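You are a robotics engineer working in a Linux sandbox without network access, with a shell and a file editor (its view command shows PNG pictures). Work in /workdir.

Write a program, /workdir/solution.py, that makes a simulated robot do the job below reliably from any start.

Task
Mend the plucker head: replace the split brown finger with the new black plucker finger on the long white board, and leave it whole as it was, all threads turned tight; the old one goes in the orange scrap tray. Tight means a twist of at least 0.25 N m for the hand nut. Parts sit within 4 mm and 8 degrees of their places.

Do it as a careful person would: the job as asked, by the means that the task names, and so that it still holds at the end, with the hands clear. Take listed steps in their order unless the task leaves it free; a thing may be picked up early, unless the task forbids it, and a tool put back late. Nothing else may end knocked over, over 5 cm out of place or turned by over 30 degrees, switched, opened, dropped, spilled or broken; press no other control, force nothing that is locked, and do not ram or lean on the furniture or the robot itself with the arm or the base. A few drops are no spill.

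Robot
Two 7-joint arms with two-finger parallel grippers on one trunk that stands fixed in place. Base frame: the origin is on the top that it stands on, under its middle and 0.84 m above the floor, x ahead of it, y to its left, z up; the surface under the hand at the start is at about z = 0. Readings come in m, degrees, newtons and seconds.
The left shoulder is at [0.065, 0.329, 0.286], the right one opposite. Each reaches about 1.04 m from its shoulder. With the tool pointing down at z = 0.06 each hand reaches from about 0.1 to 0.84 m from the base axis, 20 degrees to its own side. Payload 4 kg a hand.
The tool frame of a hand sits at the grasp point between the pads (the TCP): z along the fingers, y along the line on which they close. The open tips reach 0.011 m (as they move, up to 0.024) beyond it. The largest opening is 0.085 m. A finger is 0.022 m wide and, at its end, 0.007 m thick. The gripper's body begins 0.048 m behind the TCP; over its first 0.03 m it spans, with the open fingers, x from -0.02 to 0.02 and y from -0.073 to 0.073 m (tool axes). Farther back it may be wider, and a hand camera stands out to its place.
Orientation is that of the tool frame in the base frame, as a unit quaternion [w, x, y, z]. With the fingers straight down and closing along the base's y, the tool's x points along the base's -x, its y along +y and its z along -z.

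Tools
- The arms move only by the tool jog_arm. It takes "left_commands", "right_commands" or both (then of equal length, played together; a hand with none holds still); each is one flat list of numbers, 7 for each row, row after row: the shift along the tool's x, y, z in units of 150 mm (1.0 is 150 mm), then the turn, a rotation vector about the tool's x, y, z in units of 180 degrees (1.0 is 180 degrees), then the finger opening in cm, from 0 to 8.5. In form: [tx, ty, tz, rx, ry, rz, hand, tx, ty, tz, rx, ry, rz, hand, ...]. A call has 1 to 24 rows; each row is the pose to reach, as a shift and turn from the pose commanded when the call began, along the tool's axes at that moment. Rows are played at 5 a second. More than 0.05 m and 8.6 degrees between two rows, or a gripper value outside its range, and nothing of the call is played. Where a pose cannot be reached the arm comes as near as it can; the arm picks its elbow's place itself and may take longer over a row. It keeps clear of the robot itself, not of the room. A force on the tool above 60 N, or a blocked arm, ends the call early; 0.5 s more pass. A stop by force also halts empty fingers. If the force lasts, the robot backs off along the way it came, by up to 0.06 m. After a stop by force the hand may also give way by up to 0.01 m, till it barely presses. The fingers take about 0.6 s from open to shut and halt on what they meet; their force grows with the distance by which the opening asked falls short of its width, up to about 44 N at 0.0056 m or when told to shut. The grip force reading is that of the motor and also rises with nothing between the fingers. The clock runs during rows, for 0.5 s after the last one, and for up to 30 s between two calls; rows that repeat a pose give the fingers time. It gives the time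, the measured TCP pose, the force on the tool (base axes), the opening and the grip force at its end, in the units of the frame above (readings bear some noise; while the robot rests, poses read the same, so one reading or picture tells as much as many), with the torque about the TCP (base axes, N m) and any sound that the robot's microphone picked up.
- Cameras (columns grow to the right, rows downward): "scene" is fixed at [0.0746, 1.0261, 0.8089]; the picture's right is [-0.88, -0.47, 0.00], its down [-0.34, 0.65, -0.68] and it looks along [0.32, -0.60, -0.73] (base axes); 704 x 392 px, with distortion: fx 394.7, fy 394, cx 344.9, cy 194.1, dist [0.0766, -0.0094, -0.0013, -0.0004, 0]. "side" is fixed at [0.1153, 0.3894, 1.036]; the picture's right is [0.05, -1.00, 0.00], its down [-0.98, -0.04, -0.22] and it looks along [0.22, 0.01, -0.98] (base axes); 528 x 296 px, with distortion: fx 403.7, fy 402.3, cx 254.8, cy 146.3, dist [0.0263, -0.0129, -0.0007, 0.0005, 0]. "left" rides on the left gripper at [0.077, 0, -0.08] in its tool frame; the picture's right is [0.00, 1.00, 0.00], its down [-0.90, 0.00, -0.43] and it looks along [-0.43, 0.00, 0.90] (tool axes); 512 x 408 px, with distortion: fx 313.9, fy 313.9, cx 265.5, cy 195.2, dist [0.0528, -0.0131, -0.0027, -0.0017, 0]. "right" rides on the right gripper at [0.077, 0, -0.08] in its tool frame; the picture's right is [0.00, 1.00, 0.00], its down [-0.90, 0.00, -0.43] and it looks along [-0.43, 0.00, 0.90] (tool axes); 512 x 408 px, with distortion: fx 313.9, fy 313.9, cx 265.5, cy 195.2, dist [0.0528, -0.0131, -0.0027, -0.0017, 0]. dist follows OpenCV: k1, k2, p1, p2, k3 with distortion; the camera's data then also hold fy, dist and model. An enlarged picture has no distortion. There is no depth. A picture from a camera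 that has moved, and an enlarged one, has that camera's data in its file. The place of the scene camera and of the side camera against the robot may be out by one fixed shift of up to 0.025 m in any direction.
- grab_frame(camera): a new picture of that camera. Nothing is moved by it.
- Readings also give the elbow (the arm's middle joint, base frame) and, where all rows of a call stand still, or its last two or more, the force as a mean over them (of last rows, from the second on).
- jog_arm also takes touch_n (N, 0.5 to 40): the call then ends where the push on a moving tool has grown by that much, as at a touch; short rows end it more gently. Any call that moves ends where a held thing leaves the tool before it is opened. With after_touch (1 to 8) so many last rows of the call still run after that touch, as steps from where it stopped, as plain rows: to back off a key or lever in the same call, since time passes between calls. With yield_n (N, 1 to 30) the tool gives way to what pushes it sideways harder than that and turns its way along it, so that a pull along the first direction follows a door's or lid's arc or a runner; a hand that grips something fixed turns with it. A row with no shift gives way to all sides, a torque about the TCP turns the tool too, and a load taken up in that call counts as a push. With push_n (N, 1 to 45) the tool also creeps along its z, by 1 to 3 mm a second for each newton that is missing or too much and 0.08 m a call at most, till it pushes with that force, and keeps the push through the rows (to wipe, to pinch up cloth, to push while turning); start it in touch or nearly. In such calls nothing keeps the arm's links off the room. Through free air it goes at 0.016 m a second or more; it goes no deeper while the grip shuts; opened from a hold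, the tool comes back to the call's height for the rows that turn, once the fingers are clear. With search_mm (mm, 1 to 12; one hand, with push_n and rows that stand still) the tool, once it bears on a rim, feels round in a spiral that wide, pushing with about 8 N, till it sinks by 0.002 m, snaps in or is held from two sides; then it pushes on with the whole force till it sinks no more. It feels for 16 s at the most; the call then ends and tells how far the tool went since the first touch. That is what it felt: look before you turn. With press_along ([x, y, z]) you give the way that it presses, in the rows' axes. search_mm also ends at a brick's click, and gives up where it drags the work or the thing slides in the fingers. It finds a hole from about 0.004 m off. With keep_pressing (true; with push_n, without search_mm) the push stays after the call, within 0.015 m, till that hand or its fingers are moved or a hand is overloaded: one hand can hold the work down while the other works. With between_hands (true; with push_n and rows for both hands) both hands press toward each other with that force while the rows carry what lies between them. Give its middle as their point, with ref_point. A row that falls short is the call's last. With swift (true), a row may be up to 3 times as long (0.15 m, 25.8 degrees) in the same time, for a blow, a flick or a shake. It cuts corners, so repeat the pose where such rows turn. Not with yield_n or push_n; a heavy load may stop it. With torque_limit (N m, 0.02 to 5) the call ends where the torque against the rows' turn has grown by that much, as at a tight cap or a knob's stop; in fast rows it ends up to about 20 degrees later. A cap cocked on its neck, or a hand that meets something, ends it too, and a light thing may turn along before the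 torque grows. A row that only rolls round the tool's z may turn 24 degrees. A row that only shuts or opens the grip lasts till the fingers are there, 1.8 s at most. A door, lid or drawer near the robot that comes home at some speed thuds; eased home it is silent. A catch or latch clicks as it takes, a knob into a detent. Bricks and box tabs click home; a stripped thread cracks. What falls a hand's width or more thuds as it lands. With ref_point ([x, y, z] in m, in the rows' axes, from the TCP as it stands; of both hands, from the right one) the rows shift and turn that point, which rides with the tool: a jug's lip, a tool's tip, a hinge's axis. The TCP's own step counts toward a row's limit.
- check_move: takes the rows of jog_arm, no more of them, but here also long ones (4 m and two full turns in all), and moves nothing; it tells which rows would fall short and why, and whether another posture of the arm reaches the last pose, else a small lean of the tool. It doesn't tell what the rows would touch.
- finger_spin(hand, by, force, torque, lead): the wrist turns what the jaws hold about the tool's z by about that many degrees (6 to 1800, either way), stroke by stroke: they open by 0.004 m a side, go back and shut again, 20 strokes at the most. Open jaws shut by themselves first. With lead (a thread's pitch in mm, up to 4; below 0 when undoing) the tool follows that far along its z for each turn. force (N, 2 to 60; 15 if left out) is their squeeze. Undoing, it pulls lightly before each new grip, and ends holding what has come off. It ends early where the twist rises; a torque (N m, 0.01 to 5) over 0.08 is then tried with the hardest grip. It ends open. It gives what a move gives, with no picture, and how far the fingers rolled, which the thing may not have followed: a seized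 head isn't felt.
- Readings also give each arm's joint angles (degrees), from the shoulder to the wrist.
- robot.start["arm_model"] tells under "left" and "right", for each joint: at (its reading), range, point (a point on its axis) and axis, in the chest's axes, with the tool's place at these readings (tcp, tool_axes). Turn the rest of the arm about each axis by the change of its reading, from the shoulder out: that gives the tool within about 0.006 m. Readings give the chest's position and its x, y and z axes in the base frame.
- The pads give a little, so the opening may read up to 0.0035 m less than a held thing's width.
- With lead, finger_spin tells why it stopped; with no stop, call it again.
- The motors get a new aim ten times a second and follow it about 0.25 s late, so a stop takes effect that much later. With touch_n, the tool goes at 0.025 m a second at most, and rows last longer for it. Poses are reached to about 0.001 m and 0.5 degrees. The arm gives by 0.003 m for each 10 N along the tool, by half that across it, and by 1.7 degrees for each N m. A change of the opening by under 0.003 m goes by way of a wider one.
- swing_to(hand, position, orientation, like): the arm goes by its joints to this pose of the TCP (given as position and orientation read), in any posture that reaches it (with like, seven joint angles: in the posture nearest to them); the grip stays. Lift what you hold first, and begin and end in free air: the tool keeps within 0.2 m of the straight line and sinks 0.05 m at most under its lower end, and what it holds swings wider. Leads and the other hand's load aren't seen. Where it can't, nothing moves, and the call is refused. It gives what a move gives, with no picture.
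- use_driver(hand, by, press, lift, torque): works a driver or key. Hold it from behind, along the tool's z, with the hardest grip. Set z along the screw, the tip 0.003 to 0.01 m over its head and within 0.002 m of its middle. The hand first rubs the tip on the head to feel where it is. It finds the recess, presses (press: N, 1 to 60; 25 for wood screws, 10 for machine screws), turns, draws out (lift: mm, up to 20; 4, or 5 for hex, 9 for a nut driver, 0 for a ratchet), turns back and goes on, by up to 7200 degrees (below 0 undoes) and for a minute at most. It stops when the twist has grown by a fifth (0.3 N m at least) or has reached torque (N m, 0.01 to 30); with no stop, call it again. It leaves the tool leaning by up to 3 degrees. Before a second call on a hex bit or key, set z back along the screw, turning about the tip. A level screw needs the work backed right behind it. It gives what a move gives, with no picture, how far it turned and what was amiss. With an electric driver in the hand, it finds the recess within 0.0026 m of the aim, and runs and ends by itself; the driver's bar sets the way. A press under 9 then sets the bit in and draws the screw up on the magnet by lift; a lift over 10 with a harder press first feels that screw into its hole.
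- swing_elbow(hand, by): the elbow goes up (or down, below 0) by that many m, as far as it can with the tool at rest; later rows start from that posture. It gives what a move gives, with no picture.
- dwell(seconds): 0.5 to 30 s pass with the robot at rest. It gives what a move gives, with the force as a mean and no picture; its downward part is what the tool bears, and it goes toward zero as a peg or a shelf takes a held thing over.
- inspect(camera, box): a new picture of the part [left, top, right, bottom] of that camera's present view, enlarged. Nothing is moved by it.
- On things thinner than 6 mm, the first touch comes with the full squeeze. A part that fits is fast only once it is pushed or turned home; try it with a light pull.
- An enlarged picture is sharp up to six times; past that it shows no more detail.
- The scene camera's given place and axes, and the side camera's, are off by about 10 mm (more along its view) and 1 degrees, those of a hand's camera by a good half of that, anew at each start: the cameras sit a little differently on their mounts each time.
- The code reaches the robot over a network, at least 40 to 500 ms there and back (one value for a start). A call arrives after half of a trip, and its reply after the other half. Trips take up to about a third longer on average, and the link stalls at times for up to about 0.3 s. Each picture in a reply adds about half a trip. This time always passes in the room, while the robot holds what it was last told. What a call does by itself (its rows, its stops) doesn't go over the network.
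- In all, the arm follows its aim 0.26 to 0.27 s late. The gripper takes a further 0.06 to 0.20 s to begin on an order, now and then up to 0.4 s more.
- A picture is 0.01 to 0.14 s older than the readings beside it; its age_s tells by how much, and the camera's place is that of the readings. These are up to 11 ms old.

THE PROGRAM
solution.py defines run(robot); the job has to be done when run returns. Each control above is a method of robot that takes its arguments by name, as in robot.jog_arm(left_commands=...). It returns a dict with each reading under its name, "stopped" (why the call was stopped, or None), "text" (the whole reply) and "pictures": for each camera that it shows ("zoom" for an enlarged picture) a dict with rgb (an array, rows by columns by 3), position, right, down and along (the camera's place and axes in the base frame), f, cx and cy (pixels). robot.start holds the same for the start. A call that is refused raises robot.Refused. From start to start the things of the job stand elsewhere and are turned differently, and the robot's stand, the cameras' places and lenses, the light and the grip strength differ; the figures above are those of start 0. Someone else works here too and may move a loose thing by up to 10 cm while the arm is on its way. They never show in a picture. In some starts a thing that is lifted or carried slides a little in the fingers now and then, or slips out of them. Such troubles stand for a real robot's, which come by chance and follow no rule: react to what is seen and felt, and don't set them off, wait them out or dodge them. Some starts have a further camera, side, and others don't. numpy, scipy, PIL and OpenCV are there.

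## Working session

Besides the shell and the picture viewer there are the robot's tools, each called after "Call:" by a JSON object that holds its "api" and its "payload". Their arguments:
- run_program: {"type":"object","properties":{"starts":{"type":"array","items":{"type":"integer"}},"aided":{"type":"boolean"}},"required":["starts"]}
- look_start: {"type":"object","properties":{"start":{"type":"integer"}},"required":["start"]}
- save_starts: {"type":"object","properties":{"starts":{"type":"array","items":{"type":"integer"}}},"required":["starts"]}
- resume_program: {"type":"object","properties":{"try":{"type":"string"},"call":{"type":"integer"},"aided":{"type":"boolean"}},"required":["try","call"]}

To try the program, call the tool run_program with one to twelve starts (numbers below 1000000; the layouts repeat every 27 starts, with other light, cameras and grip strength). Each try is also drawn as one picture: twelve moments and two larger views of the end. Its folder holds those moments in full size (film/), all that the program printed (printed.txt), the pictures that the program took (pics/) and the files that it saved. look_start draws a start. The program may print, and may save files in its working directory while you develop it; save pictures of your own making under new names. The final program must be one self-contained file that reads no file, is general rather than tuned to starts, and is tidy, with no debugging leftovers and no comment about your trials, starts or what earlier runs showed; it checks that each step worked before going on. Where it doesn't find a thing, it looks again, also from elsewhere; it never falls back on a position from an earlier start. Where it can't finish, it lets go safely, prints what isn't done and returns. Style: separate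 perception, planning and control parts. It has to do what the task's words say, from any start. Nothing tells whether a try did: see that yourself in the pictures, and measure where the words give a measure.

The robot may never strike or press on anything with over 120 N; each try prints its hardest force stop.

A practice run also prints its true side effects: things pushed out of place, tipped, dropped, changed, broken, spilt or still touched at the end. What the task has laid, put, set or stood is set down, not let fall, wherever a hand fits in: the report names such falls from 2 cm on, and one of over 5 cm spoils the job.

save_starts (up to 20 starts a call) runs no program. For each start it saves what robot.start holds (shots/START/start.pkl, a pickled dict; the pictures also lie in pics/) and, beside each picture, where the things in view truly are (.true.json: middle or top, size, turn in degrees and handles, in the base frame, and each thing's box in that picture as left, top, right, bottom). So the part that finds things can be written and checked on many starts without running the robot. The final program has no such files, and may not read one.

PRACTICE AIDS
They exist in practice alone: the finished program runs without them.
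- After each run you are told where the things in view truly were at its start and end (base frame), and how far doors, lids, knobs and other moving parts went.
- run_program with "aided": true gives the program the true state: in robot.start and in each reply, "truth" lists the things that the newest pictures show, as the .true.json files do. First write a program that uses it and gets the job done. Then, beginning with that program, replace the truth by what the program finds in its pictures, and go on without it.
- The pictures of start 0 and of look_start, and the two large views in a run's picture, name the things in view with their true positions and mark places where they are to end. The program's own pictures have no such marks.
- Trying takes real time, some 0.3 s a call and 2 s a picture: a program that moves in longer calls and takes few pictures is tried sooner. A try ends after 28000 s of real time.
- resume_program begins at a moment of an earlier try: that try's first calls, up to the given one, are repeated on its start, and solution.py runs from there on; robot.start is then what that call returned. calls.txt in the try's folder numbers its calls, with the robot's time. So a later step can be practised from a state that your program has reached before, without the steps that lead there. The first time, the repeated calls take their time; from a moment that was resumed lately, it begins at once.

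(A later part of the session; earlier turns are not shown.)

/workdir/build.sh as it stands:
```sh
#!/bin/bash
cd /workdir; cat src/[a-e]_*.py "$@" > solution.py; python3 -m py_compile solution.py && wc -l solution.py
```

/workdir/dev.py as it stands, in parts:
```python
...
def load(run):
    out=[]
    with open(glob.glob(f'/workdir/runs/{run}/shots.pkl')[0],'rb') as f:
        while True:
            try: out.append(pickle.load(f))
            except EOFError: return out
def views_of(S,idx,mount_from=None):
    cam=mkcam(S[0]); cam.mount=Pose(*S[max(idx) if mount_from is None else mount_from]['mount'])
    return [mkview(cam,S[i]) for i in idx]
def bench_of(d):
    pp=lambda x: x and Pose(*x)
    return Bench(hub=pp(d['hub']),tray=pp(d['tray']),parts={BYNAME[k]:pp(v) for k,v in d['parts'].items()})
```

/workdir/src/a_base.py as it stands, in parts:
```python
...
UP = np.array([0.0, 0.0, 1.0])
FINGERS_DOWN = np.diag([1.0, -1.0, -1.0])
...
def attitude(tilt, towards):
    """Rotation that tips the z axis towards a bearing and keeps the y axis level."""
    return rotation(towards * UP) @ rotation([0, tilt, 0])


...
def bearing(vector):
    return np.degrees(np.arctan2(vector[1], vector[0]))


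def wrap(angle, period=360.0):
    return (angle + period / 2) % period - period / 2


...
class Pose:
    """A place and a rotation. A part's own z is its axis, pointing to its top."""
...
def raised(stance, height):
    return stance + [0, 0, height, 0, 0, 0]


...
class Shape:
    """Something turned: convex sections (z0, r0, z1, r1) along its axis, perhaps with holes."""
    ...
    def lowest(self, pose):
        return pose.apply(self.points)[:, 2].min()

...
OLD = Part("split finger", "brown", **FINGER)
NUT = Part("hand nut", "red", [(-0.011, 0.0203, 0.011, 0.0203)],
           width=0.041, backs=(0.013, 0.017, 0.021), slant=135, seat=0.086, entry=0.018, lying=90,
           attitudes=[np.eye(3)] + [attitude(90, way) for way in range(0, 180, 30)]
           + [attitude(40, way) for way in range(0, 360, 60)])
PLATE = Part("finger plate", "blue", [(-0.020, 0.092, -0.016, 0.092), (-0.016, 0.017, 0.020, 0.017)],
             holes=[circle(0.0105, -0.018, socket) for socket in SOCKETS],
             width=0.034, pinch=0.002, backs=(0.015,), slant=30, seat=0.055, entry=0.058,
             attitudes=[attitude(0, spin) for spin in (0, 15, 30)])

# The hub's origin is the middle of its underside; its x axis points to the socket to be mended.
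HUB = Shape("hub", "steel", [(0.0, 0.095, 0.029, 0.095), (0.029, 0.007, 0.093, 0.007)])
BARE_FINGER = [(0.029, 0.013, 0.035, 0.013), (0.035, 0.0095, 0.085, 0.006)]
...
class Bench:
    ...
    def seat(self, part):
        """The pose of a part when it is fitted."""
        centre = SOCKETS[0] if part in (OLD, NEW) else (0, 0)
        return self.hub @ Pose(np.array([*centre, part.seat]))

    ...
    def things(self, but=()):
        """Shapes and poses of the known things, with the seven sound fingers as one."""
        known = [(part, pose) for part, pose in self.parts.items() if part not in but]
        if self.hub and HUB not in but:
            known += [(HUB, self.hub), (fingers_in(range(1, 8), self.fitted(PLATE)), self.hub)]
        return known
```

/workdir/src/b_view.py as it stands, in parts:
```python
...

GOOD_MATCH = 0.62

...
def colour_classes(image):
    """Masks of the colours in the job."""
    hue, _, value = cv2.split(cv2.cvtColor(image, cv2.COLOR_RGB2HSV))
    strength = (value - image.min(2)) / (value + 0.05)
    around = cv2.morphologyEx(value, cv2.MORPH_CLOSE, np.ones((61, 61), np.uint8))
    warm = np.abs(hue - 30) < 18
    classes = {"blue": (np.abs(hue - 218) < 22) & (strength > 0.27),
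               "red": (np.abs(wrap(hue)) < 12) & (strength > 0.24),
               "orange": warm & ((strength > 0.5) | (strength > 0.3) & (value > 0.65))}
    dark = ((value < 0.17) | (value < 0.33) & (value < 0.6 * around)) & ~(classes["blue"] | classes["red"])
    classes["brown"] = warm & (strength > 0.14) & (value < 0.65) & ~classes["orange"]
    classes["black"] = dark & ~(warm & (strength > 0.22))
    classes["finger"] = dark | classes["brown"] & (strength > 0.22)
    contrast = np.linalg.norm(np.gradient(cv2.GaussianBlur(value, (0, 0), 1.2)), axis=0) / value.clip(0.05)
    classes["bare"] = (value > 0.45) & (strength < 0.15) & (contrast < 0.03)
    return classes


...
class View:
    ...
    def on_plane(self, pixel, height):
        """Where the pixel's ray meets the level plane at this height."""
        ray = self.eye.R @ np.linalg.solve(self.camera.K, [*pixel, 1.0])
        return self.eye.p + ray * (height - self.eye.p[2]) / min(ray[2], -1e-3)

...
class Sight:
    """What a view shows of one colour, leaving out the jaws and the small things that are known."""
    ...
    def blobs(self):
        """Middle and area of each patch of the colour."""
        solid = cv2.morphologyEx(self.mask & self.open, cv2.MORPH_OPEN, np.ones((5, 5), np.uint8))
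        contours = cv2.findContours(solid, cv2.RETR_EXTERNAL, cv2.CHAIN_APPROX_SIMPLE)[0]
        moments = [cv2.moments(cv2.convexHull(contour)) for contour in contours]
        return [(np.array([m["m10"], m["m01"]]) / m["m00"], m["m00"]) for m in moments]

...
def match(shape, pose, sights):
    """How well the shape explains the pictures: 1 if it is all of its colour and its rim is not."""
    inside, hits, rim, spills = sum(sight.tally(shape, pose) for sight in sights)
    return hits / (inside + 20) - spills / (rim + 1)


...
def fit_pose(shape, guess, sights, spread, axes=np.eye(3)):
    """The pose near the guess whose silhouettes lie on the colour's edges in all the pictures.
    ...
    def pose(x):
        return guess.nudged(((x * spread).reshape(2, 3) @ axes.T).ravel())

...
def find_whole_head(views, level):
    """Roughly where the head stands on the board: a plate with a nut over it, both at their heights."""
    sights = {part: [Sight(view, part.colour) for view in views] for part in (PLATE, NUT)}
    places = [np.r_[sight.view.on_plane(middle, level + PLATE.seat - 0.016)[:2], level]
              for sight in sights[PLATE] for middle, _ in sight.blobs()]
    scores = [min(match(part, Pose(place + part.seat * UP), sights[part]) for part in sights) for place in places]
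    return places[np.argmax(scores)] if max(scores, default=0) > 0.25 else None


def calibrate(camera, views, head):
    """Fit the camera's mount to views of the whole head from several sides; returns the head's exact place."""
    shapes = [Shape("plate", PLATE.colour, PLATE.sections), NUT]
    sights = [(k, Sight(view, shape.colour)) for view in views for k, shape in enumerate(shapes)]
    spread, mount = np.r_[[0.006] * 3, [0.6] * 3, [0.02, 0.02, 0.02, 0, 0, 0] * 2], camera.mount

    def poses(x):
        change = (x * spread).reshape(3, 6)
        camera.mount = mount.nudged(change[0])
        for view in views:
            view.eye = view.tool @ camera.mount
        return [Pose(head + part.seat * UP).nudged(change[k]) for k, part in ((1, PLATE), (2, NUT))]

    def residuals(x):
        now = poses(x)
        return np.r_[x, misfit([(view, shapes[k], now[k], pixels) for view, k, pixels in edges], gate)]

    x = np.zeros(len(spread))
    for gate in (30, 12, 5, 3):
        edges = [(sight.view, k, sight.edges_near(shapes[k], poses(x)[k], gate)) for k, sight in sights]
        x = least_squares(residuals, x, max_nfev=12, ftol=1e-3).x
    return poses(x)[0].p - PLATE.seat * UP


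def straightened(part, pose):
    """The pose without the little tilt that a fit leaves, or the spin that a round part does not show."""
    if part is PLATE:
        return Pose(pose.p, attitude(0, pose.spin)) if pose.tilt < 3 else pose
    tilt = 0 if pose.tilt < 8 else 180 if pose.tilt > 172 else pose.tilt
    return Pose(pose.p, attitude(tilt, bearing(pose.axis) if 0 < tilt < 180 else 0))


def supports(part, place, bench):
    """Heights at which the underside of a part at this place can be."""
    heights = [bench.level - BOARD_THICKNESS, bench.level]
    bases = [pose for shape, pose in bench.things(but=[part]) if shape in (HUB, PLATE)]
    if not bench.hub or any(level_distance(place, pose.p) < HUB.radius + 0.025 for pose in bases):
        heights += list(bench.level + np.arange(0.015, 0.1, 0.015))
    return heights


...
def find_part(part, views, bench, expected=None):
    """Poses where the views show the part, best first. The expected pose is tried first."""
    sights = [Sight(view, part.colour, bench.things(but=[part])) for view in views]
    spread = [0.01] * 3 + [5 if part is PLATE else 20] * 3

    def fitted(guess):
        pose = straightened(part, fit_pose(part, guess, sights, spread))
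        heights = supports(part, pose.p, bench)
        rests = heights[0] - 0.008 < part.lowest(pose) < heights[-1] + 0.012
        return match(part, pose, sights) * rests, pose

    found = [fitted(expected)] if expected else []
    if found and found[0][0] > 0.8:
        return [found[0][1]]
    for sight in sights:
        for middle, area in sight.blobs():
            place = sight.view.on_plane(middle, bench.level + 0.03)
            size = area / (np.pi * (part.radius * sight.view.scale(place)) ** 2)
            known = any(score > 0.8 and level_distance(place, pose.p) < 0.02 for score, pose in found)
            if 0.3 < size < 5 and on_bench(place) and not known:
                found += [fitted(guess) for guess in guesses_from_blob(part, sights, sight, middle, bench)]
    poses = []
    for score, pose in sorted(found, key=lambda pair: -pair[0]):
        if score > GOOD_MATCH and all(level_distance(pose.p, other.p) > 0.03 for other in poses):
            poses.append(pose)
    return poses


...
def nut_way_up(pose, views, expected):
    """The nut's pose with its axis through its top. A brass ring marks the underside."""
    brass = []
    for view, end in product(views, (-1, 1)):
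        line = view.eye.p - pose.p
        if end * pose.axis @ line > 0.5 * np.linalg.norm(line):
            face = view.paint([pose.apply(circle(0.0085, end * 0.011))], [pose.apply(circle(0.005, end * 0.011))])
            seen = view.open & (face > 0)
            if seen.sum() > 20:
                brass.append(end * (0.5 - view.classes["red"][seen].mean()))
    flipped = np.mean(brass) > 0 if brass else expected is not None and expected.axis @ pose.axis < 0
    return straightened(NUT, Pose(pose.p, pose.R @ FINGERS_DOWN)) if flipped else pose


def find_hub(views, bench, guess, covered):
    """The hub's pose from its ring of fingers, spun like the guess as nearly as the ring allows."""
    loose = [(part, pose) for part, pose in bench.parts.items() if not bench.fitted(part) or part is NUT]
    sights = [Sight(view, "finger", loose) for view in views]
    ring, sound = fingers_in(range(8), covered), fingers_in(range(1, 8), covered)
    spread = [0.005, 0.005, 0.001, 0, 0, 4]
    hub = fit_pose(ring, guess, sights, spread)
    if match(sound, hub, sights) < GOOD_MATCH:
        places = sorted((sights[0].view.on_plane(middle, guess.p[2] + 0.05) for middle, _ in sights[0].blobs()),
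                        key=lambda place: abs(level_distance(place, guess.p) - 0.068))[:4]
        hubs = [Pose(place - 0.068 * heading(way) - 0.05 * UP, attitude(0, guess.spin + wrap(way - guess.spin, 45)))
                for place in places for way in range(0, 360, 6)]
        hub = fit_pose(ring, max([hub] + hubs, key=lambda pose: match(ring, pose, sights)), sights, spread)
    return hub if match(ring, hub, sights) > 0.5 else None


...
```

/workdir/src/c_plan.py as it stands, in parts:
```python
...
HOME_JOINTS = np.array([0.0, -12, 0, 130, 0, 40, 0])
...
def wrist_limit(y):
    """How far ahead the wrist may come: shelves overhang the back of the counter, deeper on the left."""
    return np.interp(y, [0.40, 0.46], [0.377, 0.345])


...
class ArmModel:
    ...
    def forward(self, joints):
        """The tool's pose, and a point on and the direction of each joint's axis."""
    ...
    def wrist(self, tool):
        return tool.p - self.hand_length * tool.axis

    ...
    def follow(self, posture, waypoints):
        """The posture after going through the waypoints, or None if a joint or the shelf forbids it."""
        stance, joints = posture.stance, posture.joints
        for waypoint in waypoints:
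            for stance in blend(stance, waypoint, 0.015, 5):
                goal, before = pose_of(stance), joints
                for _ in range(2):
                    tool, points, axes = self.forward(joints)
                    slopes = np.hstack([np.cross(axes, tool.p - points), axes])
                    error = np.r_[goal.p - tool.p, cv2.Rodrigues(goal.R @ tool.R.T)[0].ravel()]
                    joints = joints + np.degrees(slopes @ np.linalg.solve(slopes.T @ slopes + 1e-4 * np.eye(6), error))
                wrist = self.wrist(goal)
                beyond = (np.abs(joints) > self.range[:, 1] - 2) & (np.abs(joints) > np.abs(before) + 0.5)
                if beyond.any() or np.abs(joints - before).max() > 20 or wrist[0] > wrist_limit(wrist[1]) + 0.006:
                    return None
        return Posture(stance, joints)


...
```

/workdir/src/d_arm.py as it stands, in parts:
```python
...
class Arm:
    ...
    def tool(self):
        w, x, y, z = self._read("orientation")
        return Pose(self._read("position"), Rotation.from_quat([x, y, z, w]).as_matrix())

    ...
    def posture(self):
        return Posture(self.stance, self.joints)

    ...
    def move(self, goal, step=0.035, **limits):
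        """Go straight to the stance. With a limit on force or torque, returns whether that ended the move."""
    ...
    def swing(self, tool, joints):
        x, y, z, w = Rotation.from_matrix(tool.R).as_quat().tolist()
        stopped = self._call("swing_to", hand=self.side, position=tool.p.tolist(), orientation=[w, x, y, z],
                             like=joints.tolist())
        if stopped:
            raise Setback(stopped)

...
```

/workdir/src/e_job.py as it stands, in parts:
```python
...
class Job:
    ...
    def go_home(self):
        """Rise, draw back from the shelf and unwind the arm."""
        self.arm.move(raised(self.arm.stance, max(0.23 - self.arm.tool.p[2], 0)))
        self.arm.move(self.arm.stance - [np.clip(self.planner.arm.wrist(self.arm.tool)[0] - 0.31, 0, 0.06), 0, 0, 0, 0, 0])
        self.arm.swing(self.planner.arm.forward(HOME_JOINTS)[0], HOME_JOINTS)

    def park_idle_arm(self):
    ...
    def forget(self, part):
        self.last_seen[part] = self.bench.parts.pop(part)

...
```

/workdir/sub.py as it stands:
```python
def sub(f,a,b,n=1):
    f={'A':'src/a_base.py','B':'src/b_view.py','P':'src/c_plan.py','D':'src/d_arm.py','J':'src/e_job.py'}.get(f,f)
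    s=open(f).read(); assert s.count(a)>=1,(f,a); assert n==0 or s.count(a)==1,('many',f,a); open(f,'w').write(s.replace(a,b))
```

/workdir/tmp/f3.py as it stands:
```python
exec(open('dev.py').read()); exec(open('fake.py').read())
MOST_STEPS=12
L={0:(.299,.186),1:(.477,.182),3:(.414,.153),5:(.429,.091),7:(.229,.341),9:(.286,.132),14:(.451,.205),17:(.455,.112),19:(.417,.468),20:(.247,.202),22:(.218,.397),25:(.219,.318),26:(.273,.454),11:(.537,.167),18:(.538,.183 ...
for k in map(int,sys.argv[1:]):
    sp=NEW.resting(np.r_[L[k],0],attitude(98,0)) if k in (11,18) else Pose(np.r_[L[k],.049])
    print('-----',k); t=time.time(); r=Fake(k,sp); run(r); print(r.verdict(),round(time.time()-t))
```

View /workdir/tmp/a.png

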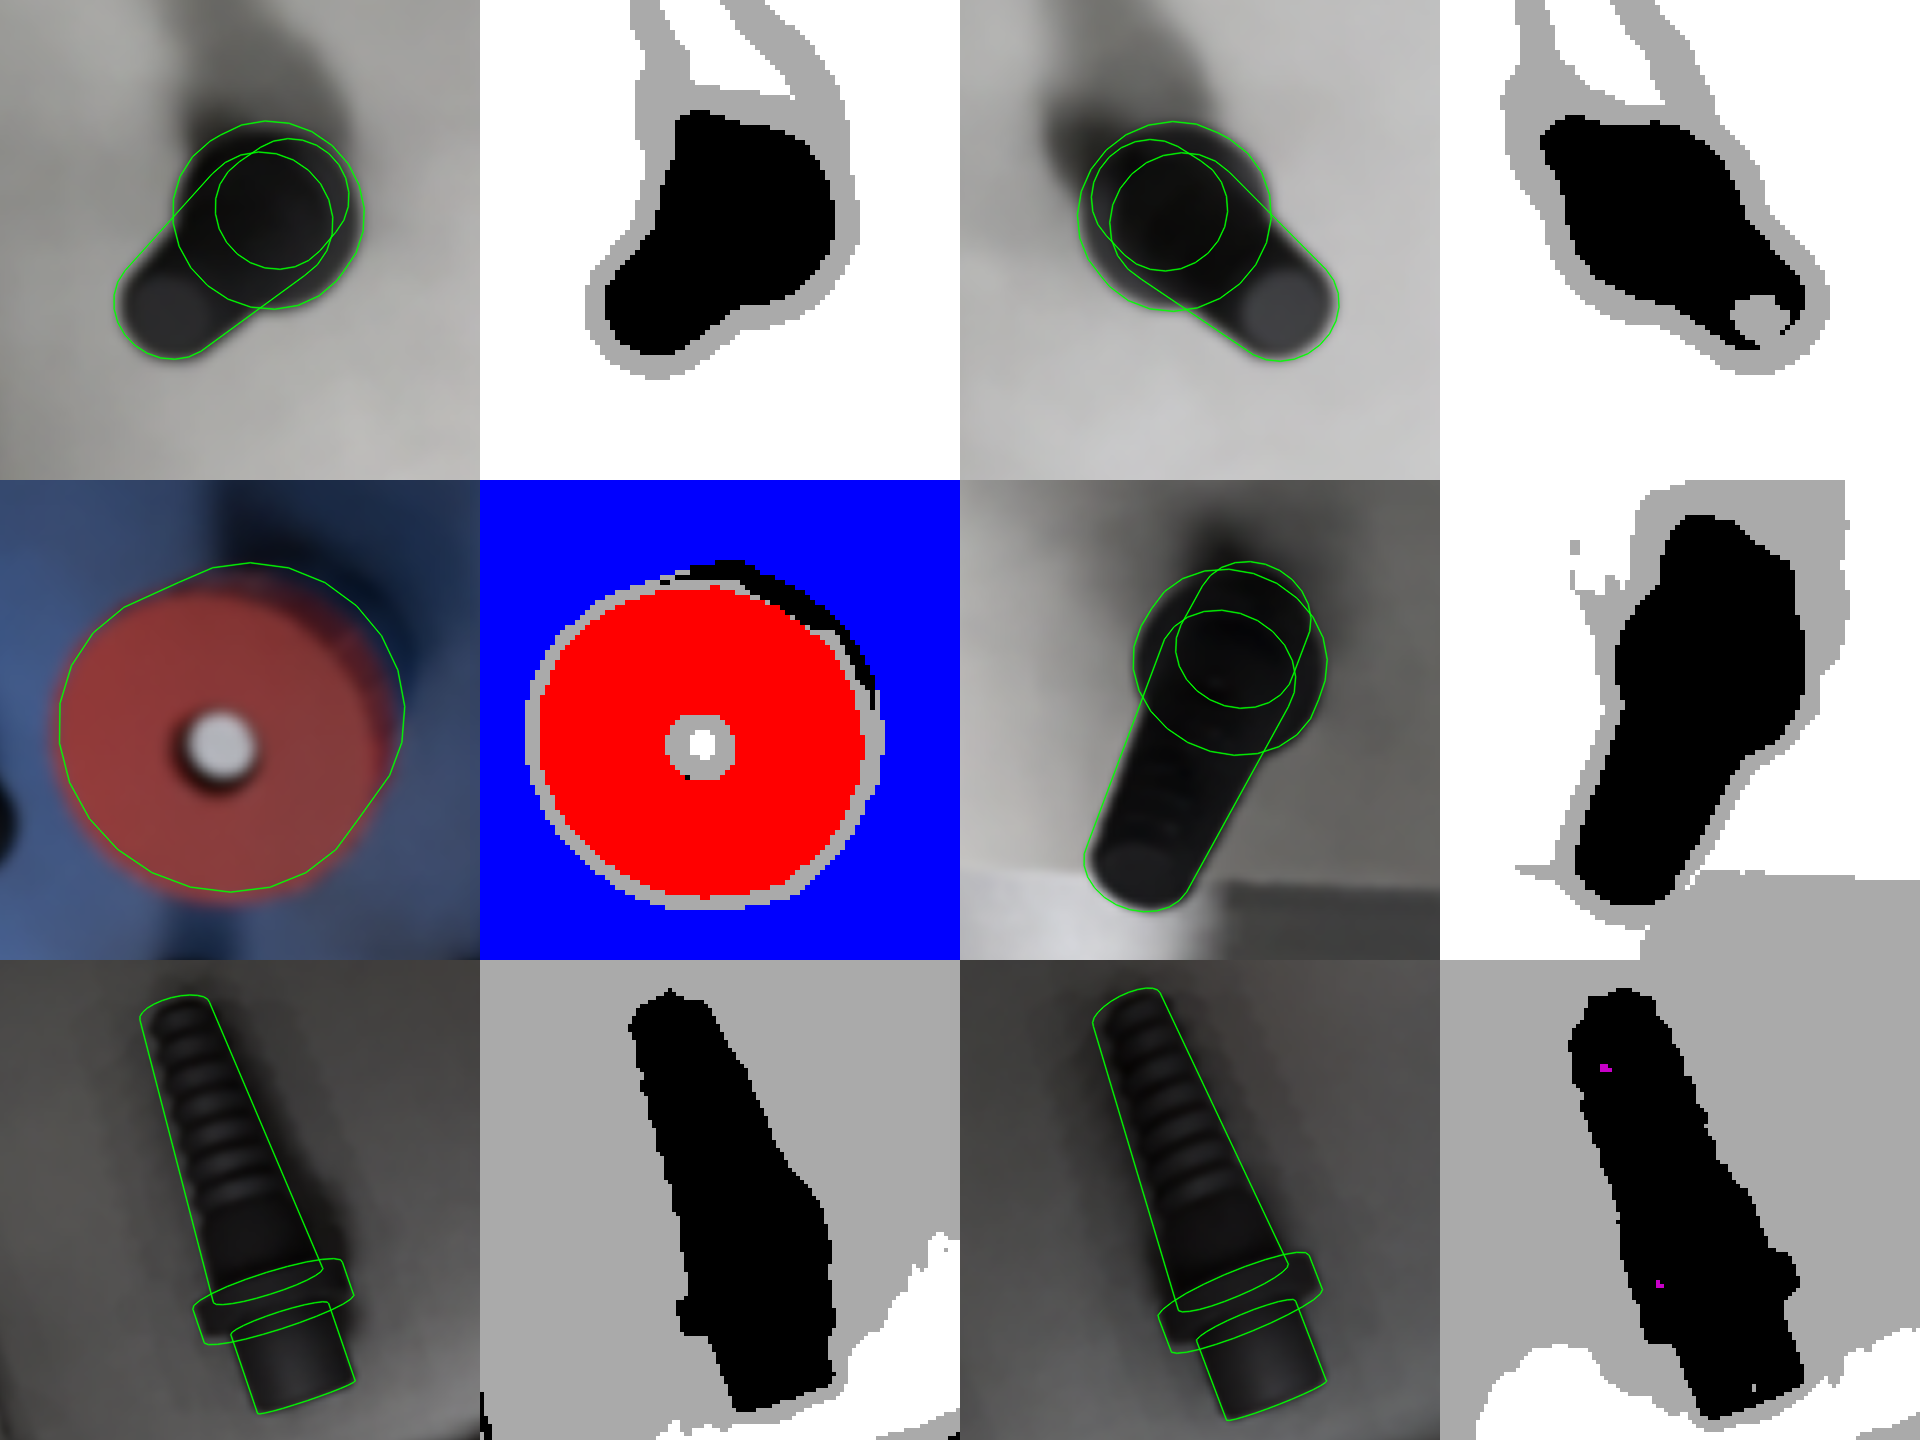

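```bash
cd /workdir; python3 - <<'E'
from sub import sub
sub('A','[(-0.011, 0.0203, 0.011, 0.0203)]','[(-0.011, 0.0208, 0.011, 0.0208)]')
sub('A','''
# The hub's origin''','''DISC = Shape("plate without its holes", PLATE.colour, PLATE.sections)

# The hub's origin''')
sub('B','''    sights = {part: [Sight(view, part.colour) for view in views] for part in (PLATE, NUT)}
    places = [np.r_[sight.view.on_plane(middle, level + PLATE.seat - 0.016)[:2], level]
              for sight in sights[PLATE] for middle, _ in sight.blobs()]
    scores = [min(match(part, Pose(place + part.seat * UP), sights[part]) for part in sights) for place in places]
    return places[np.argmax(scores)] if max(scores, default=0) > 0.25 else None
''','''    blues, reds = ([Sight(view, part.colour) for view in views] for part in (PLATE, NUT))
    places = [np.r_[sight.view.on_plane(middle, level + PLATE.seat - 0.016)[:2], level]
              for sight in blues for middle, _ in sight.blobs()]
    scores = [match(DISC, Pose(place + PLATE.seat * UP), blues) + match(NUT, Pose(place + NUT.seat * UP), reds)
              for place in places]
    return places[np.argmax(scores)] if max(scores, default=0) > 0.6 else None
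''')
sub('B','shapes = [Shape("plate", PLATE.colour, PLATE.sections), NUT]','shapes = [DISC, NUT]')
sub('B','"red": (np.abs(wrap(hue)) < 12)','"red": (np.abs(wrap(hue + 12)) < 24)')
sub('B','spread = [0.005, 0.005, 0.001, 0, 0, 4]','spread = [0.005, 0.005, 0, 0, 0, 4]')
s=open('src/b_view.py').read()
a=s.index('def straightened'); b=s.index('def supports')
s=s[:a]+'''def settled(part, pose):
    """The pose in the nearest attitude in which the part rests on a level surface."""
    if part is PLATE:
        return Pose(pose.p, attitude(0, pose.spin))
    tilt = min((0, part.lying, 180) if part is NUT else (0, part.lying), key=lambda tilt: abs(tilt - pose.tilt))
    return Pose(pose.p, attitude(tilt, bearing(pose.axis)))


'''+s[b:]
a=s.index('    spread = [0.01] * 3'); b=s.index('    found = [fitted(expected)]')
s=s[:a]+'''
    def rated(pose):
        heights = supports(part, pose.p, bench)
        rests = heights[0] - 0.008 < part.lowest(pose) < heights[-1] + 0.012
        return match(part, pose, sights) * rests

    def fitted(guess):
        """Score and pose; a part is taken to lean on something only if that fits clearly better."""
        level = fit_pose(part, settled(part, guess), sights, [0.01, 0.01, 0.01, 0, 0, 10])
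        leaning = fit_pose(part, guess, sights, [0.01, 0.01, 0.01, 15, 15, 15])
        return max((rated(level), level), (rated(leaning) - 0.07, leaning), key=lambda pair: pair[0])

'''+s[b:]
s=s.replace("found[0][0] > 0.8:","found[0][0] > SURE_MATCH:").replace("any(score > 0.8 and","any(score > SURE_MATCH and").replace("GOOD_MATCH = 0.62","GOOD_MATCH, SURE_MATCH = 0.62, 0.74")
s=s.replace("return straightened(NUT, Pose(pose.p, pose.R @ FINGERS_DOWN)) if flipped else pose","return Pose(pose.p, pose.R @ FINGERS_DOWN) if flipped else pose")
open('src/b_view.py','w').write(s)
sub('P','''        stance, joints = posture.stance, posture.joints
''','''        stance, joints = posture.stance, posture.joints
        limits = np.maximum(self.range[:, 1] - 3, np.abs(joints) + 0.5)
''')
sub('P','''                beyond = (np.abs(joints) > self.range[:, 1] - 2) & (np.abs(joints) > np.abs(before) + 0.5)
                if beyond.any() or np.abs(joints - before).max() > 20 or wrist[0] > wrist_limit(wrist[1]) + 0.006:
''','''                strained = (np.abs(joints) > limits).any() or np.abs(joints - before).max() > 20
                if strained or wrist[0] > wrist_limit(wrist[1]) + 0.006:
''')
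sub('J','''        self.arm.move(raised(self.arm.stance, max(0.23 - self.arm.tool.p[2], 0)))
        self.arm.move(self.arm.stance - [np.clip(self.planner.arm.wrist(self.arm.tool)[0] - 0.31, 0, 0.06), 0, 0, 0, 0, 0])
        self.arm.swing(self.planner.arm.forward(HOME_JOINTS)[0], HOME_JOINTS)
''','''        arm = self.arm
        if arm.tool.p[2] < 0.21:
            arm.move(raised(arm.stance, 0.22 - arm.tool.p[2]))
        ahead = arm.model.wrist(arm.tool)[0] - 0.31
        if ahead > 0.015:
            arm.move(arm.stance - [min(ahead, 0.06), 0, 0, 0, 0, 0])
        if np.abs(arm.joints - HOME_JOINTS).max() > 5:
            arm.swing(arm.model.forward(HOME_JOINTS)[0], HOME_JOINTS)
''')
E
cat > tmp/p5.py <<'E'
exec(open('dev.py').read())
for s in (0,1,7,11,19,25):
    S=load(f'015_start{s}'); V=views_of(S,range(4),0)
    print(s,find_whole_head(V,.014)*1000)
    if s in (0,7,11):
        for pair in ((9,10),):
            V=views_of(S,pair); b=bench_of(S[pair[0]])
            for part in (NUT,PLATE):
                p=find_part(part,V,b,b.parts[part])[0]; print('  ',part.name,p.p*1000,p.tilt,p.spin,match(part,p,[Sight(v,part.colour,b.things(but=[part])) for v in V]))
E
python3 tmp/p5.py; python3 tmp/f3.py 7 11
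```

```text
0 [373.05 335.1   14.  ]
   hand nut [369.22 330.   101.37] 0.0 1.2542377933110118 0.874965300699064
   finger plate [370.05 330.16  70.09] 8.537736462515939e-07 156.67088422776507 0.9702709490927436
1 [372.42 332.12  14.  ]
7 [372.46 328.18  14.  ]
   hand nut [369.18 329.6   99.58] 0.0 7.6517008621229845 0.8932211730990506
   finger plate [370.36 329.64  69.57] 0.0 155.9478152998126 0.9779392574782251
11 [370.11 330.88  14.  ]
   hand nut [369.37 330.15 101.23] 0.0 -2.0903365259427624 0.88794250731967
   finger plate [370.04 329.91  70.04] 0.0 154.1200705858954 0.9147862987610111
19 [373.75 324.66  14.  ]
25 [373.37 333.48  14.  ]
----- 7
Putting the hand nut aside.
Putting the finger plate aside.
Putting the split finger in its place.
   topples from 55
Putting the new finger in its place.
Putting the finger plate in its place.
Putting the hand nut in its place.
The plucker head is mended.
{'ok': True, 't': 639, 'calls': 166, 'pics': 57, 'warn': []} 19
----- 11
Putting the hand nut aside.
Putting the finger plate aside.
Putting the split finger in its place.
   topples from 55
Putting the new finger in its place.
Putting the new finger in its place.
Putting the new finger in its place.
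Putting the finger plate in its place.
Putting the hand nut in its place.
The plucker head is mended.
{'ok': True, 't': 718, 'calls': 207, 'pics': 73, 'warn': []} 29
```

```bash
cd /workdir; python3 - <<'E'
from sub import sub
sub('J','''                self.forget(part)
        if read_sockets''','''                self.forget(part)
            if bench.fitted(part):
                bench.parts[part] = bench.seat(part)
        if read_sockets''')
sub('A','def fitted(self, part, above=0.003)','def fitted(self, part, above=0.004)')
E
python3 tmp/f3.py 0 | tail -1; ./build.sh suffix.py
```

```text
{'ok': True, 't': 641, 'calls': 166, 'pics': 57, 'warn': []} 20
1466 solution.py
```

Call:
{"api": "run_program", "payload": {"starts": [0,1,7,11,19,25], "aided": true}}

```text
start 0: the program ran to its end; ended at 978 s after 364 calls; force stops 0; side effects: none; picture: runs/016_start0/film.png
truly, at the start (base frame, m): black plucker finger middle [0.396, 0.267, 0.064], turned -90.0 degrees; black plucker finger middle [0.433, 0.304, 0.064], turned -90.0 degrees; black plucker finger middle [0.433, 0.356, 0.064], turned -90.0 degrees; black plucker finger middle [0.396, 0.393, 0.064], turned -90.0 degrees; black plucker finger middle [0.344, 0.393, 0.064], turned -90.0 degrees; black plucker finger middle [0.299, 0.186, 0.049], turned -97.0 degrees; black plucker finger middle [0.307, 0.304, 0.064], turned -90.0 degrees; black plucker finger middle [0.344, 0.267, 0.064], turned -90.0 degrees; finger plate middle [0.37, 0.33, 0.069], turned -90.0 degrees; hand nut middle [0.37, 0.33, 0.1], turned -90.0 degrees; split brown finger middle [0.307, 0.356, 0.064], turned -90.0 degrees; plucker scrap top [0.34, 0.77, 0.018], turned -90.0 degrees; spice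 jar middle [0.58, 0.37, 0.54], turned -90.0 degrees; spray bottle trigger middle [0.613, 0.07, 0.225], turned to -0.0 degrees (shut 0.0, open 20.0); measuring jug middle [0.51, -0.07, 0.073], turned -90.0 degrees; plucker hub middle [0.37, 0.33, 0.061], turned -90.0 degrees
truly, at the end (base frame, m): black plucker finger middle [0.396, 0.267, 0.063], turned -90.0 degrees; black plucker finger middle [0.433, 0.304, 0.063], turned -90.0 degrees; black plucker finger middle [0.433, 0.356, 0.063], turned -90.0 degrees; black plucker finger middle [0.396, 0.393, 0.063], turned -90.0 degrees; black plucker finger middle [0.344, 0.394, 0.063], turned -90.0 degrees; black plucker finger middle [0.308, 0.356, 0.063], turned -76.0 degrees; black plucker finger middle [0.307, 0.304, 0.063], turned -90.0 degrees; black plucker finger middle [0.344, 0.267, 0.063], turned -90.0 degrees; finger plate middle [0.371, 0.331, 0.069], turned -90.0 degrees; hand nut middle [0.37, 0.33, 0.1], turned 66.0 degrees; split brown finger middle [0.341, 0.771, 0.029], turned -125.0 degrees; plucker scrap top [0.342, 0.768, 0.018], turned -90.0 degrees; plucker hub middle [0.37, 0.33, 0.061], turned -90.0 degrees; long white board middle [0.33, 0.47, 0.014], turned -90.0 degrees; plucker head leaflet middle [0.606, 0.407, 0.133], turned -91.0 degrees; steel pan middle [0.32, -0.27, 0.05], turned -90.0 degrees
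truly, parts that move: spray bottle trigger turns from 0 (shut) to 20 (open) degrees: -0 at the start, -0 to -0 on the way, -0 at the end
Putting the hand nut aside.
Putting the finger plate aside.
Putting the split finger in its place.
Setback: stopped in row 8 (left hand): the arm was blocked (forearm on something outside); the commanded pose is now the measured one.
Putting the split finger in its place.
Putting the new finger in its place.
Setback: the new finger does not go in.
Putting the new finger in its place.
Putting the finger plate in its place.
Putting the hand nut in its place.
The plucker head is mended.

start 1: the program ran to its end; ended at 563 s after 247 calls; force stops 0; side effects: plucker worn5 is still touched; picture: runs/016_start1/film.png
truly, at the start (base frame, m): black plucker finger middle [0.396, 0.267, 0.064], turned -90.0 degrees; black plucker finger middle [0.433, 0.304, 0.064], turned -90.0 degrees; black plucker finger middle [0.433, 0.356, 0.064], turned -90.0 degrees; black plucker finger middle [0.396, 0.393, 0.064], turned -90.0 degrees; black plucker finger middle [0.344, 0.393, 0.064], turned -90.0 degrees; black plucker finger middle [0.477, 0.182, 0.049], turned 72.0 degrees; black plucker finger middle [0.307, 0.304, 0.064], turned -90.0 degrees; black plucker finger middle [0.344, 0.267, 0.064], turned -90.0 degrees; finger plate middle [0.37, 0.33, 0.069], turned -90.0 degrees; hand nut middle [0.37, 0.33, 0.1], turned -90.0 degrees; split brown finger middle [0.307, 0.356, 0.064], turned -90.0 degrees; plucker scrap top [0.34, 0.77, 0.018], turned -90.0 degrees; spray bottle trigger middle [0.613, 0.07, 0.225], turned to -0.0 degrees (shut 0.0, open 20.0); food box middle [0.58, 0.0, 0.52], turned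 -90.0 degrees; measuring jug middle [0.51, -0.07, 0.073], turned -90.0 degrees; lid middle [0.58, 0.0, 0.549], turned -90.0 degrees
truly, at the end (base frame, m): black plucker finger middle [0.396, 0.267, 0.064], turned -90.0 degrees; black plucker finger middle [0.433, 0.304, 0.064], turned -90.0 degrees; black plucker finger middle [0.433, 0.356, 0.064], turned -90.0 degrees; black plucker finger middle [0.396, 0.393, 0.064], turned -90.0 degrees; black plucker finger middle [0.344, 0.393, 0.064], turned -90.0 degrees; black plucker finger middle [0.477, 0.182, 0.049], turned 72.0 degrees; black plucker finger middle [0.307, 0.304, 0.064], turned -90.0 degrees; black plucker finger middle [0.344, 0.267, 0.064], turned -90.0 degrees; finger plate middle [0.331, 0.55, 0.034], turned -90.0 degrees; hand nut middle [0.294, 0.176, 0.025], turned 65.0 degrees; split brown finger middle [0.334, 0.771, 0.085], turned -43.0 degrees; plucker scrap top [0.34, 0.77, 0.018], turned -90.0 degrees; orange scrap tray middle [0.34, 0.77, 0.032], turned -90.0 degrees; utensil crock middle [0.62, 0.73, 0.08], turned -90.0 degrees; long white board middle [0.33, 0.47, 0.014], turned -90.0 degrees; steel pan middle [0.32, -0.27, 0.05], turned -90.0 degrees
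truly, parts that move: spray bottle trigger turns from 0 (shut) to 20 (open) degrees: -0 at the start, -0 to -0 on the way, -0 at the end
Putting the hand nut aside.
Putting the finger plate aside.
Putting the split finger in its place.
Setback: stopped in row 10 (left hand): the arm was blocked (forearm on something outside); the commanded pose is now the measured one.
Putting the split finger in its place.
Setback: stopped in row 9 (left hand): the arm was blocked (forearm on something outside); the commanded pose is now the measured one.
Putting the split finger in its place.
Setback: stopped in row 9 (left hand): the arm was blocked (forearm on something outside); the commanded pose is now the measured one.
Putting the split finger in its place.
Setback: stopped in row 9 (left hand): the arm was blocked (forearm on something outside); the commanded pose is now the measured one.
ENOUGH

start 7: the program ran to its end; ended at 578 s after 242 calls; force stops 0; side effects: none; picture: runs/016_start7/film.png
truly, at the start (base frame, m): black plucker finger middle [0.396, 0.267, 0.064], turned -90.0 degrees; black plucker finger middle [0.433, 0.304, 0.064], turned -90.0 degrees; black plucker finger middle [0.433, 0.356, 0.064], turned -90.0 degrees; black plucker finger middle [0.396, 0.393, 0.064], turned -90.0 degrees; black plucker finger middle [0.344, 0.393, 0.064], turned -90.0 degrees; black plucker finger middle [0.229, 0.341, 0.049], turned -92.0 degrees; black plucker finger middle [0.307, 0.304, 0.064], turned -90.0 degrees; black plucker finger middle [0.344, 0.267, 0.064], turned -90.0 degrees; finger plate middle [0.37, 0.33, 0.069], turned -90.0 degrees; hand nut middle [0.37, 0.33, 0.1], turned -90.0 degrees; split brown finger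 middle [0.307, 0.356, 0.064], turned -90.0 degrees; plucker scrap top [0.34, 0.77, 0.018], turned -90.0 degrees; spice jar middle [0.58, 0.37, 0.54], turned -90.0 degrees; measuring jug middle [0.51, -0.07, 0.073], turned -90.0 degrees; spice jar middle [0.58, 0.27, 0.54], turned -90.0 degrees; spray bottle middle [0.65, 0.07, 0.135], turned 0.0 degrees
truly, at the end (base frame, m): black plucker finger middle [0.396, 0.267, 0.064], turned -90.0 degrees; black plucker finger middle [0.433, 0.304, 0.064], turned -90.0 degrees; black plucker finger middle [0.433, 0.356, 0.064], turned -90.0 degrees; black plucker finger middle [0.396, 0.393, 0.064], turned -90.0 degrees; black plucker finger middle [0.344, 0.393, 0.064], turned -90.0 degrees; black plucker finger middle [0.293, 0.328, 0.055], turned -41.0 degrees; black plucker finger middle [0.307, 0.304, 0.064], turned -90.0 degrees; black plucker finger middle [0.344, 0.267, 0.064], turned -90.0 degrees; finger plate middle [0.33, 0.549, 0.034], turned -91.0 degrees; hand nut middle [0.294, 0.178, 0.025], turned 41.0 degrees; split brown finger middle [0.331, 0.779, 0.028], turned -128.0 degrees; plucker scrap top [0.34, 0.77, 0.018], turned -90.0 degrees; plucker hub middle [0.37, 0.33, 0.061], turned -90.0 degrees; long white board middle [0.33, 0.47, 0.014], turned -90.0 degrees; plucker head leaflet middle [0.605, 0.42, 0.133], turned -90.0 degrees; steel pan middle [0.32, -0.27, 0.05], turned -90.0 degrees
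Putting the hand nut aside.
Putting the finger plate aside.
Putting the split finger in its place.
Setback: stopped in row 9 (left hand): the arm was blocked (forearm on something outside); the commanded pose is now the measured one.
Putting the split finger in its place.
Putting the new finger in its place.
Setback: the new finger slipped out of the jaws.
Putting the new finger in its place.
Setback: there is no way to take hold of the new finger.
Putting the new finger in its place.
Setback: there is no way to take hold of the new finger.
ENOUGH

start 11: the program ran to its end; ended at 608 s after 249 calls; force stops 0; side effects: plucker worn5 is still touched; picture: runs/016_start11/film.png
truly, at the start (base frame, m): black plucker finger middle [0.396, 0.267, 0.064], turned -90.0 degrees; black plucker finger middle [0.433, 0.304, 0.064], turned -90.0 degrees; black plucker finger middle [0.433, 0.356, 0.064], turned -90.0 degrees; black plucker finger middle [0.396, 0.393, 0.064], turned -90.0 degrees; black plucker finger middle [0.344, 0.393, 0.064], turned -90.0 degrees; black plucker finger middle [0.537, 0.167, 0.01], turned -99.0 degrees; black plucker finger middle [0.307, 0.304, 0.064], turned -90.0 degrees; black plucker finger middle [0.344, 0.267, 0.064], turned -90.0 degrees; finger plate middle [0.37, 0.33, 0.069], turned -90.0 degrees; hand nut middle [0.37, 0.33, 0.1], turned -90.0 degrees; split brown finger middle [0.307, 0.356, 0.064], turned -90.0 degrees; plucker scrap top [0.34, 0.77, 0.018], turned -90.0 degrees; measuring jug middle [0.51, -0.07, 0.073], turned -90.0 degrees; food box middle [0.58, 0.0, 0.52], turned -90.0 degrees; spice jar middle [0.58, 0.37, 0.54], turned -90.0 degrees; lid middle [0.58, 0.0, 0.549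], turned -90.0 degrees
truly, at the end (base frame, m): black plucker finger middle [0.396, 0.267, 0.064], turned -90.0 degrees; black plucker finger middle [0.433, 0.304, 0.064], turned -90.0 degrees; black plucker finger middle [0.433, 0.356, 0.064], turned -90.0 degrees; black plucker finger middle [0.396, 0.393, 0.064], turned -90.0 degrees; black plucker finger middle [0.344, 0.393, 0.064], turned -90.0 degrees; black plucker finger middle [0.537, 0.167, 0.01], turned -99.0 degrees; black plucker finger middle [0.307, 0.304, 0.064], turned -90.0 degrees; black plucker finger middle [0.344, 0.267, 0.064], turned -90.0 degrees; finger plate middle [0.331, 0.549, 0.034], turned -89.0 degrees; hand nut middle [0.293, 0.177, 0.025], turned 65.0 degrees; split brown finger middle [0.334, 0.778, 0.092], turned -34.0 degrees; plucker scrap top [0.34, 0.77, 0.018], turned -90.0 degrees; orange scrap tray middle [0.34, 0.77, 0.032], turned -90.0 degrees; utensil crock middle [0.62, 0.73, 0.08], turned -90.0 degrees; steel pan middle [0.32, -0.27, 0.05], turned -90.0 degrees; tomato middle [0.27, -0.18, 0.029], turned 0.0 degrees
Putting the hand nut aside.
Putting the finger plate aside.
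Putting the split finger in its place.
Setback: stopped in row 9 (left hand): the arm was blocked (forearm on something outside); the commanded pose is now the measured one.
Putting the split finger in its place.
Setback: stopped in row 9 (left hand): the arm was blocked (forearm on something outside); the commanded pose is now the measured one.
Putting the split finger in its place.
Setback: stopped in row 9 (left hand): the arm was blocked (forearm on something outside); the commanded pose is now the measured one.
Putting the split finger in its place.
Setback: stopped in row 9 (left hand): the arm was blocked (forearm on something outside); the commanded pose is now the measured one.
ENOUGH

start 19: the program ran to its end; ended at 574 s after 243 calls; force stops 0; side effects: plucker worn5 is still touched; picture: runs/016_start19/film.png
truly, at the start (base frame, m): black plucker finger middle [0.396, 0.267, 0.064], turned -90.0 degrees; black plucker finger middle [0.433, 0.304, 0.064], turned -90.0 degrees; black plucker finger middle [0.433, 0.356, 0.064], turned -90.0 degrees; black plucker finger middle [0.396, 0.393, 0.064], turned -90.0 degrees; black plucker finger middle [0.344, 0.393, 0.064], turned -90.0 degrees; black plucker finger middle [0.417, 0.468, 0.049], turned -129.0 degrees; black plucker finger middle [0.307, 0.304, 0.064], turned -90.0 degrees; black plucker finger middle [0.344, 0.267, 0.064], turned -90.0 degrees; finger plate middle [0.37, 0.33, 0.069], turned -90.0 degrees; hand nut middle [0.37, 0.33, 0.1], turned -90.0 degrees; split brown finger middle [0.307, 0.356, 0.064], turned -90.0 degrees; plucker scrap top [0.34, 0.77, 0.018], turned -90.0 degrees; spray bottle trigger middle [0.613, 0.07, 0.225], turned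 to -0.0 degrees (shut 0.0, open 20.0); measuring jug middle [0.51, -0.07, 0.073], turned -90.0 degrees; lid middle [0.66, -0.1, 0.228], turned -90.0 degrees; dish rack middle [0.568, 0.74, 0.553], turned -90.0 degrees
truly, at the end (base frame, m): black plucker finger middle [0.396, 0.267, 0.064], turned -90.0 degrees; black plucker finger middle [0.433, 0.304, 0.064], turned -90.0 degrees; black plucker finger middle [0.433, 0.356, 0.064], turned -90.0 degrees; black plucker finger middle [0.396, 0.393, 0.064], turned -90.0 degrees; black plucker finger middle [0.344, 0.393, 0.064], turned -90.0 degrees; black plucker finger middle [0.417, 0.468, 0.049], turned -129.0 degrees; black plucker finger middle [0.307, 0.304, 0.064], turned -90.0 degrees; black plucker finger middle [0.344, 0.267, 0.064], turned -90.0 degrees; finger plate middle [0.291, 0.539, 0.034], turned -90.0 degrees; hand nut middle [0.294, 0.176, 0.025], turned 69.0 degrees; split brown finger middle [0.351, 0.767, 0.068], turned -27.0 degrees; plucker scrap top [0.34, 0.77, 0.018], turned -90.0 degrees; orange scrap tray middle [0.34, 0.77, 0.032], turned -90.0 degrees; utensil crock middle [0.62, 0.73, 0.08], turned -90.0 degrees; long white board middle [0.33, 0.47, 0.014], turned -90.0 degrees; steel pan middle [0.32, -0.27, 0.05], turned -90.0 degrees
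truly, parts that move: spray bottle trigger turns from 0 (shut) to 20 (open) degrees: -0 at the start, -0 to -0 on the way, -0 at the end
Putting the hand nut aside.
Putting the finger plate aside.
Putting the split finger in its place.
Setback: stopped in row 8 (left hand): the arm was blocked (forearm on something outside); the commanded pose is now the measured one.
Putting the split finger in its place.
Setback: stopped in row 9 (left hand): the arm was blocked (forearm on something outside); the commanded pose is now the measured one.
Putting the split finger in its place.
Setback: stopped in row 9 (left hand): the arm was blocked (forearm on something outside); the commanded pose is now the measured one.
Putting the split finger in its place.
Setback: stopped in row 5 (left hand): the arm was blocked (forearm on something outside); the commanded pose is now the measured one.
ENOUGH

start 25: the program ran to its end; ended at 591 s after 250 calls; force stops 0; side effects: plucker worn5 is still touched; picture: runs/016_start25/film.png
truly, at the start (base frame, m): black plucker finger middle [0.396, 0.267, 0.064], turned -90.0 degrees; black plucker finger middle [0.433, 0.304, 0.064], turned -90.0 degrees; black plucker finger middle [0.433, 0.356, 0.064], turned -90.0 degrees; black plucker finger middle [0.396, 0.393, 0.064], turned -90.0 degrees; black plucker finger middle [0.344, 0.393, 0.064], turned -90.0 degrees; black plucker finger middle [0.219, 0.318, 0.049], turned -135.0 degrees; black plucker finger middle [0.307, 0.304, 0.064], turned -90.0 degrees; black plucker finger middle [0.344, 0.267, 0.064], turned -90.0 degrees; finger plate middle [0.37, 0.33, 0.069], turned -90.0 degrees; hand nut middle [0.37, 0.33, 0.1], turned -90.0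 degrees; split brown finger middle [0.307, 0.356, 0.064], turned -90.0 degrees; plucker scrap top [0.34, 0.77, 0.018], turned -90.0 degrees; spray bottle trigger middle [0.613, 0.07, 0.225], turned to -0.0 degrees (shut 0.0, open 20.0); food box middle [0.58, 0.0, 0.52], turned -90.0 degrees; measuring jug middle [0.51, -0.07, 0.073], turned -90.0 degrees; lid middle [0.58, 0.0, 0.549], turned -90.0 degrees
truly, at the end (base frame, m): black plucker finger middle [0.396, 0.267, 0.064], turned -90.0 degrees; black plucker finger middle [0.433, 0.304, 0.064], turned -90.0 degrees; black plucker finger middle [0.433, 0.356, 0.064], turned -90.0 degrees; black plucker finger middle [0.396, 0.393, 0.064], turned -90.0 degrees; black plucker finger middle [0.344, 0.393, 0.064], turned -90.0 degrees; black plucker finger middle [0.219, 0.318, 0.049], turned -135.0 degrees; black plucker finger middle [0.307, 0.304, 0.064], turned -90.0 degrees; black plucker finger middle [0.344, 0.267, 0.064], turned -90.0 degrees; finger plate middle [0.331, 0.549, 0.034], turned -90.0 degrees; hand nut middle [0.295, 0.176, 0.025], turned 69.0 degrees; split brown finger middle [0.337, 0.771, 0.083], turned -17.0 degrees; plucker scrap top [0.34, 0.77, 0.018], turned -90.0 degrees; orange scrap tray middle [0.34, 0.77, 0.032], turned -90.0 degrees; utensil crock middle [0.62, 0.73, 0.08], turned -90.0 degrees; long white board middle [0.33, 0.47, 0.014], turned -90.0 degrees; steel pan middle [0.32, -0.27, 0.05], turned -90.0 degrees
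truly, parts that move: spray bottle trigger turns from 0 (shut) to 20 (open) degrees: -0 at the start, -0 to -0 on the way, -0 at the end
Putting the hand nut aside.
Putting the finger plate aside.
Putting the split finger in its place.
Setback: stopped in row 9 (left hand): the arm was blocked (forearm on something outside); the commanded pose is now the measured one.
Putting the split finger in its place.
Setback: stopped in row 9 (left hand): the arm was blocked (forearm on something outside); the commanded pose is now the measured one.
Putting the split finger in its place.
Setback: stopped in row 9 (left hand): the arm was blocked (forearm on something outside); the commanded pose is now the measured one.
Putting the split finger in its place.
Setback: stopped in row 10 (left hand): the arm was blocked (forearm on something outside); the commanded pose is now the measured one.
ENOUGH
```

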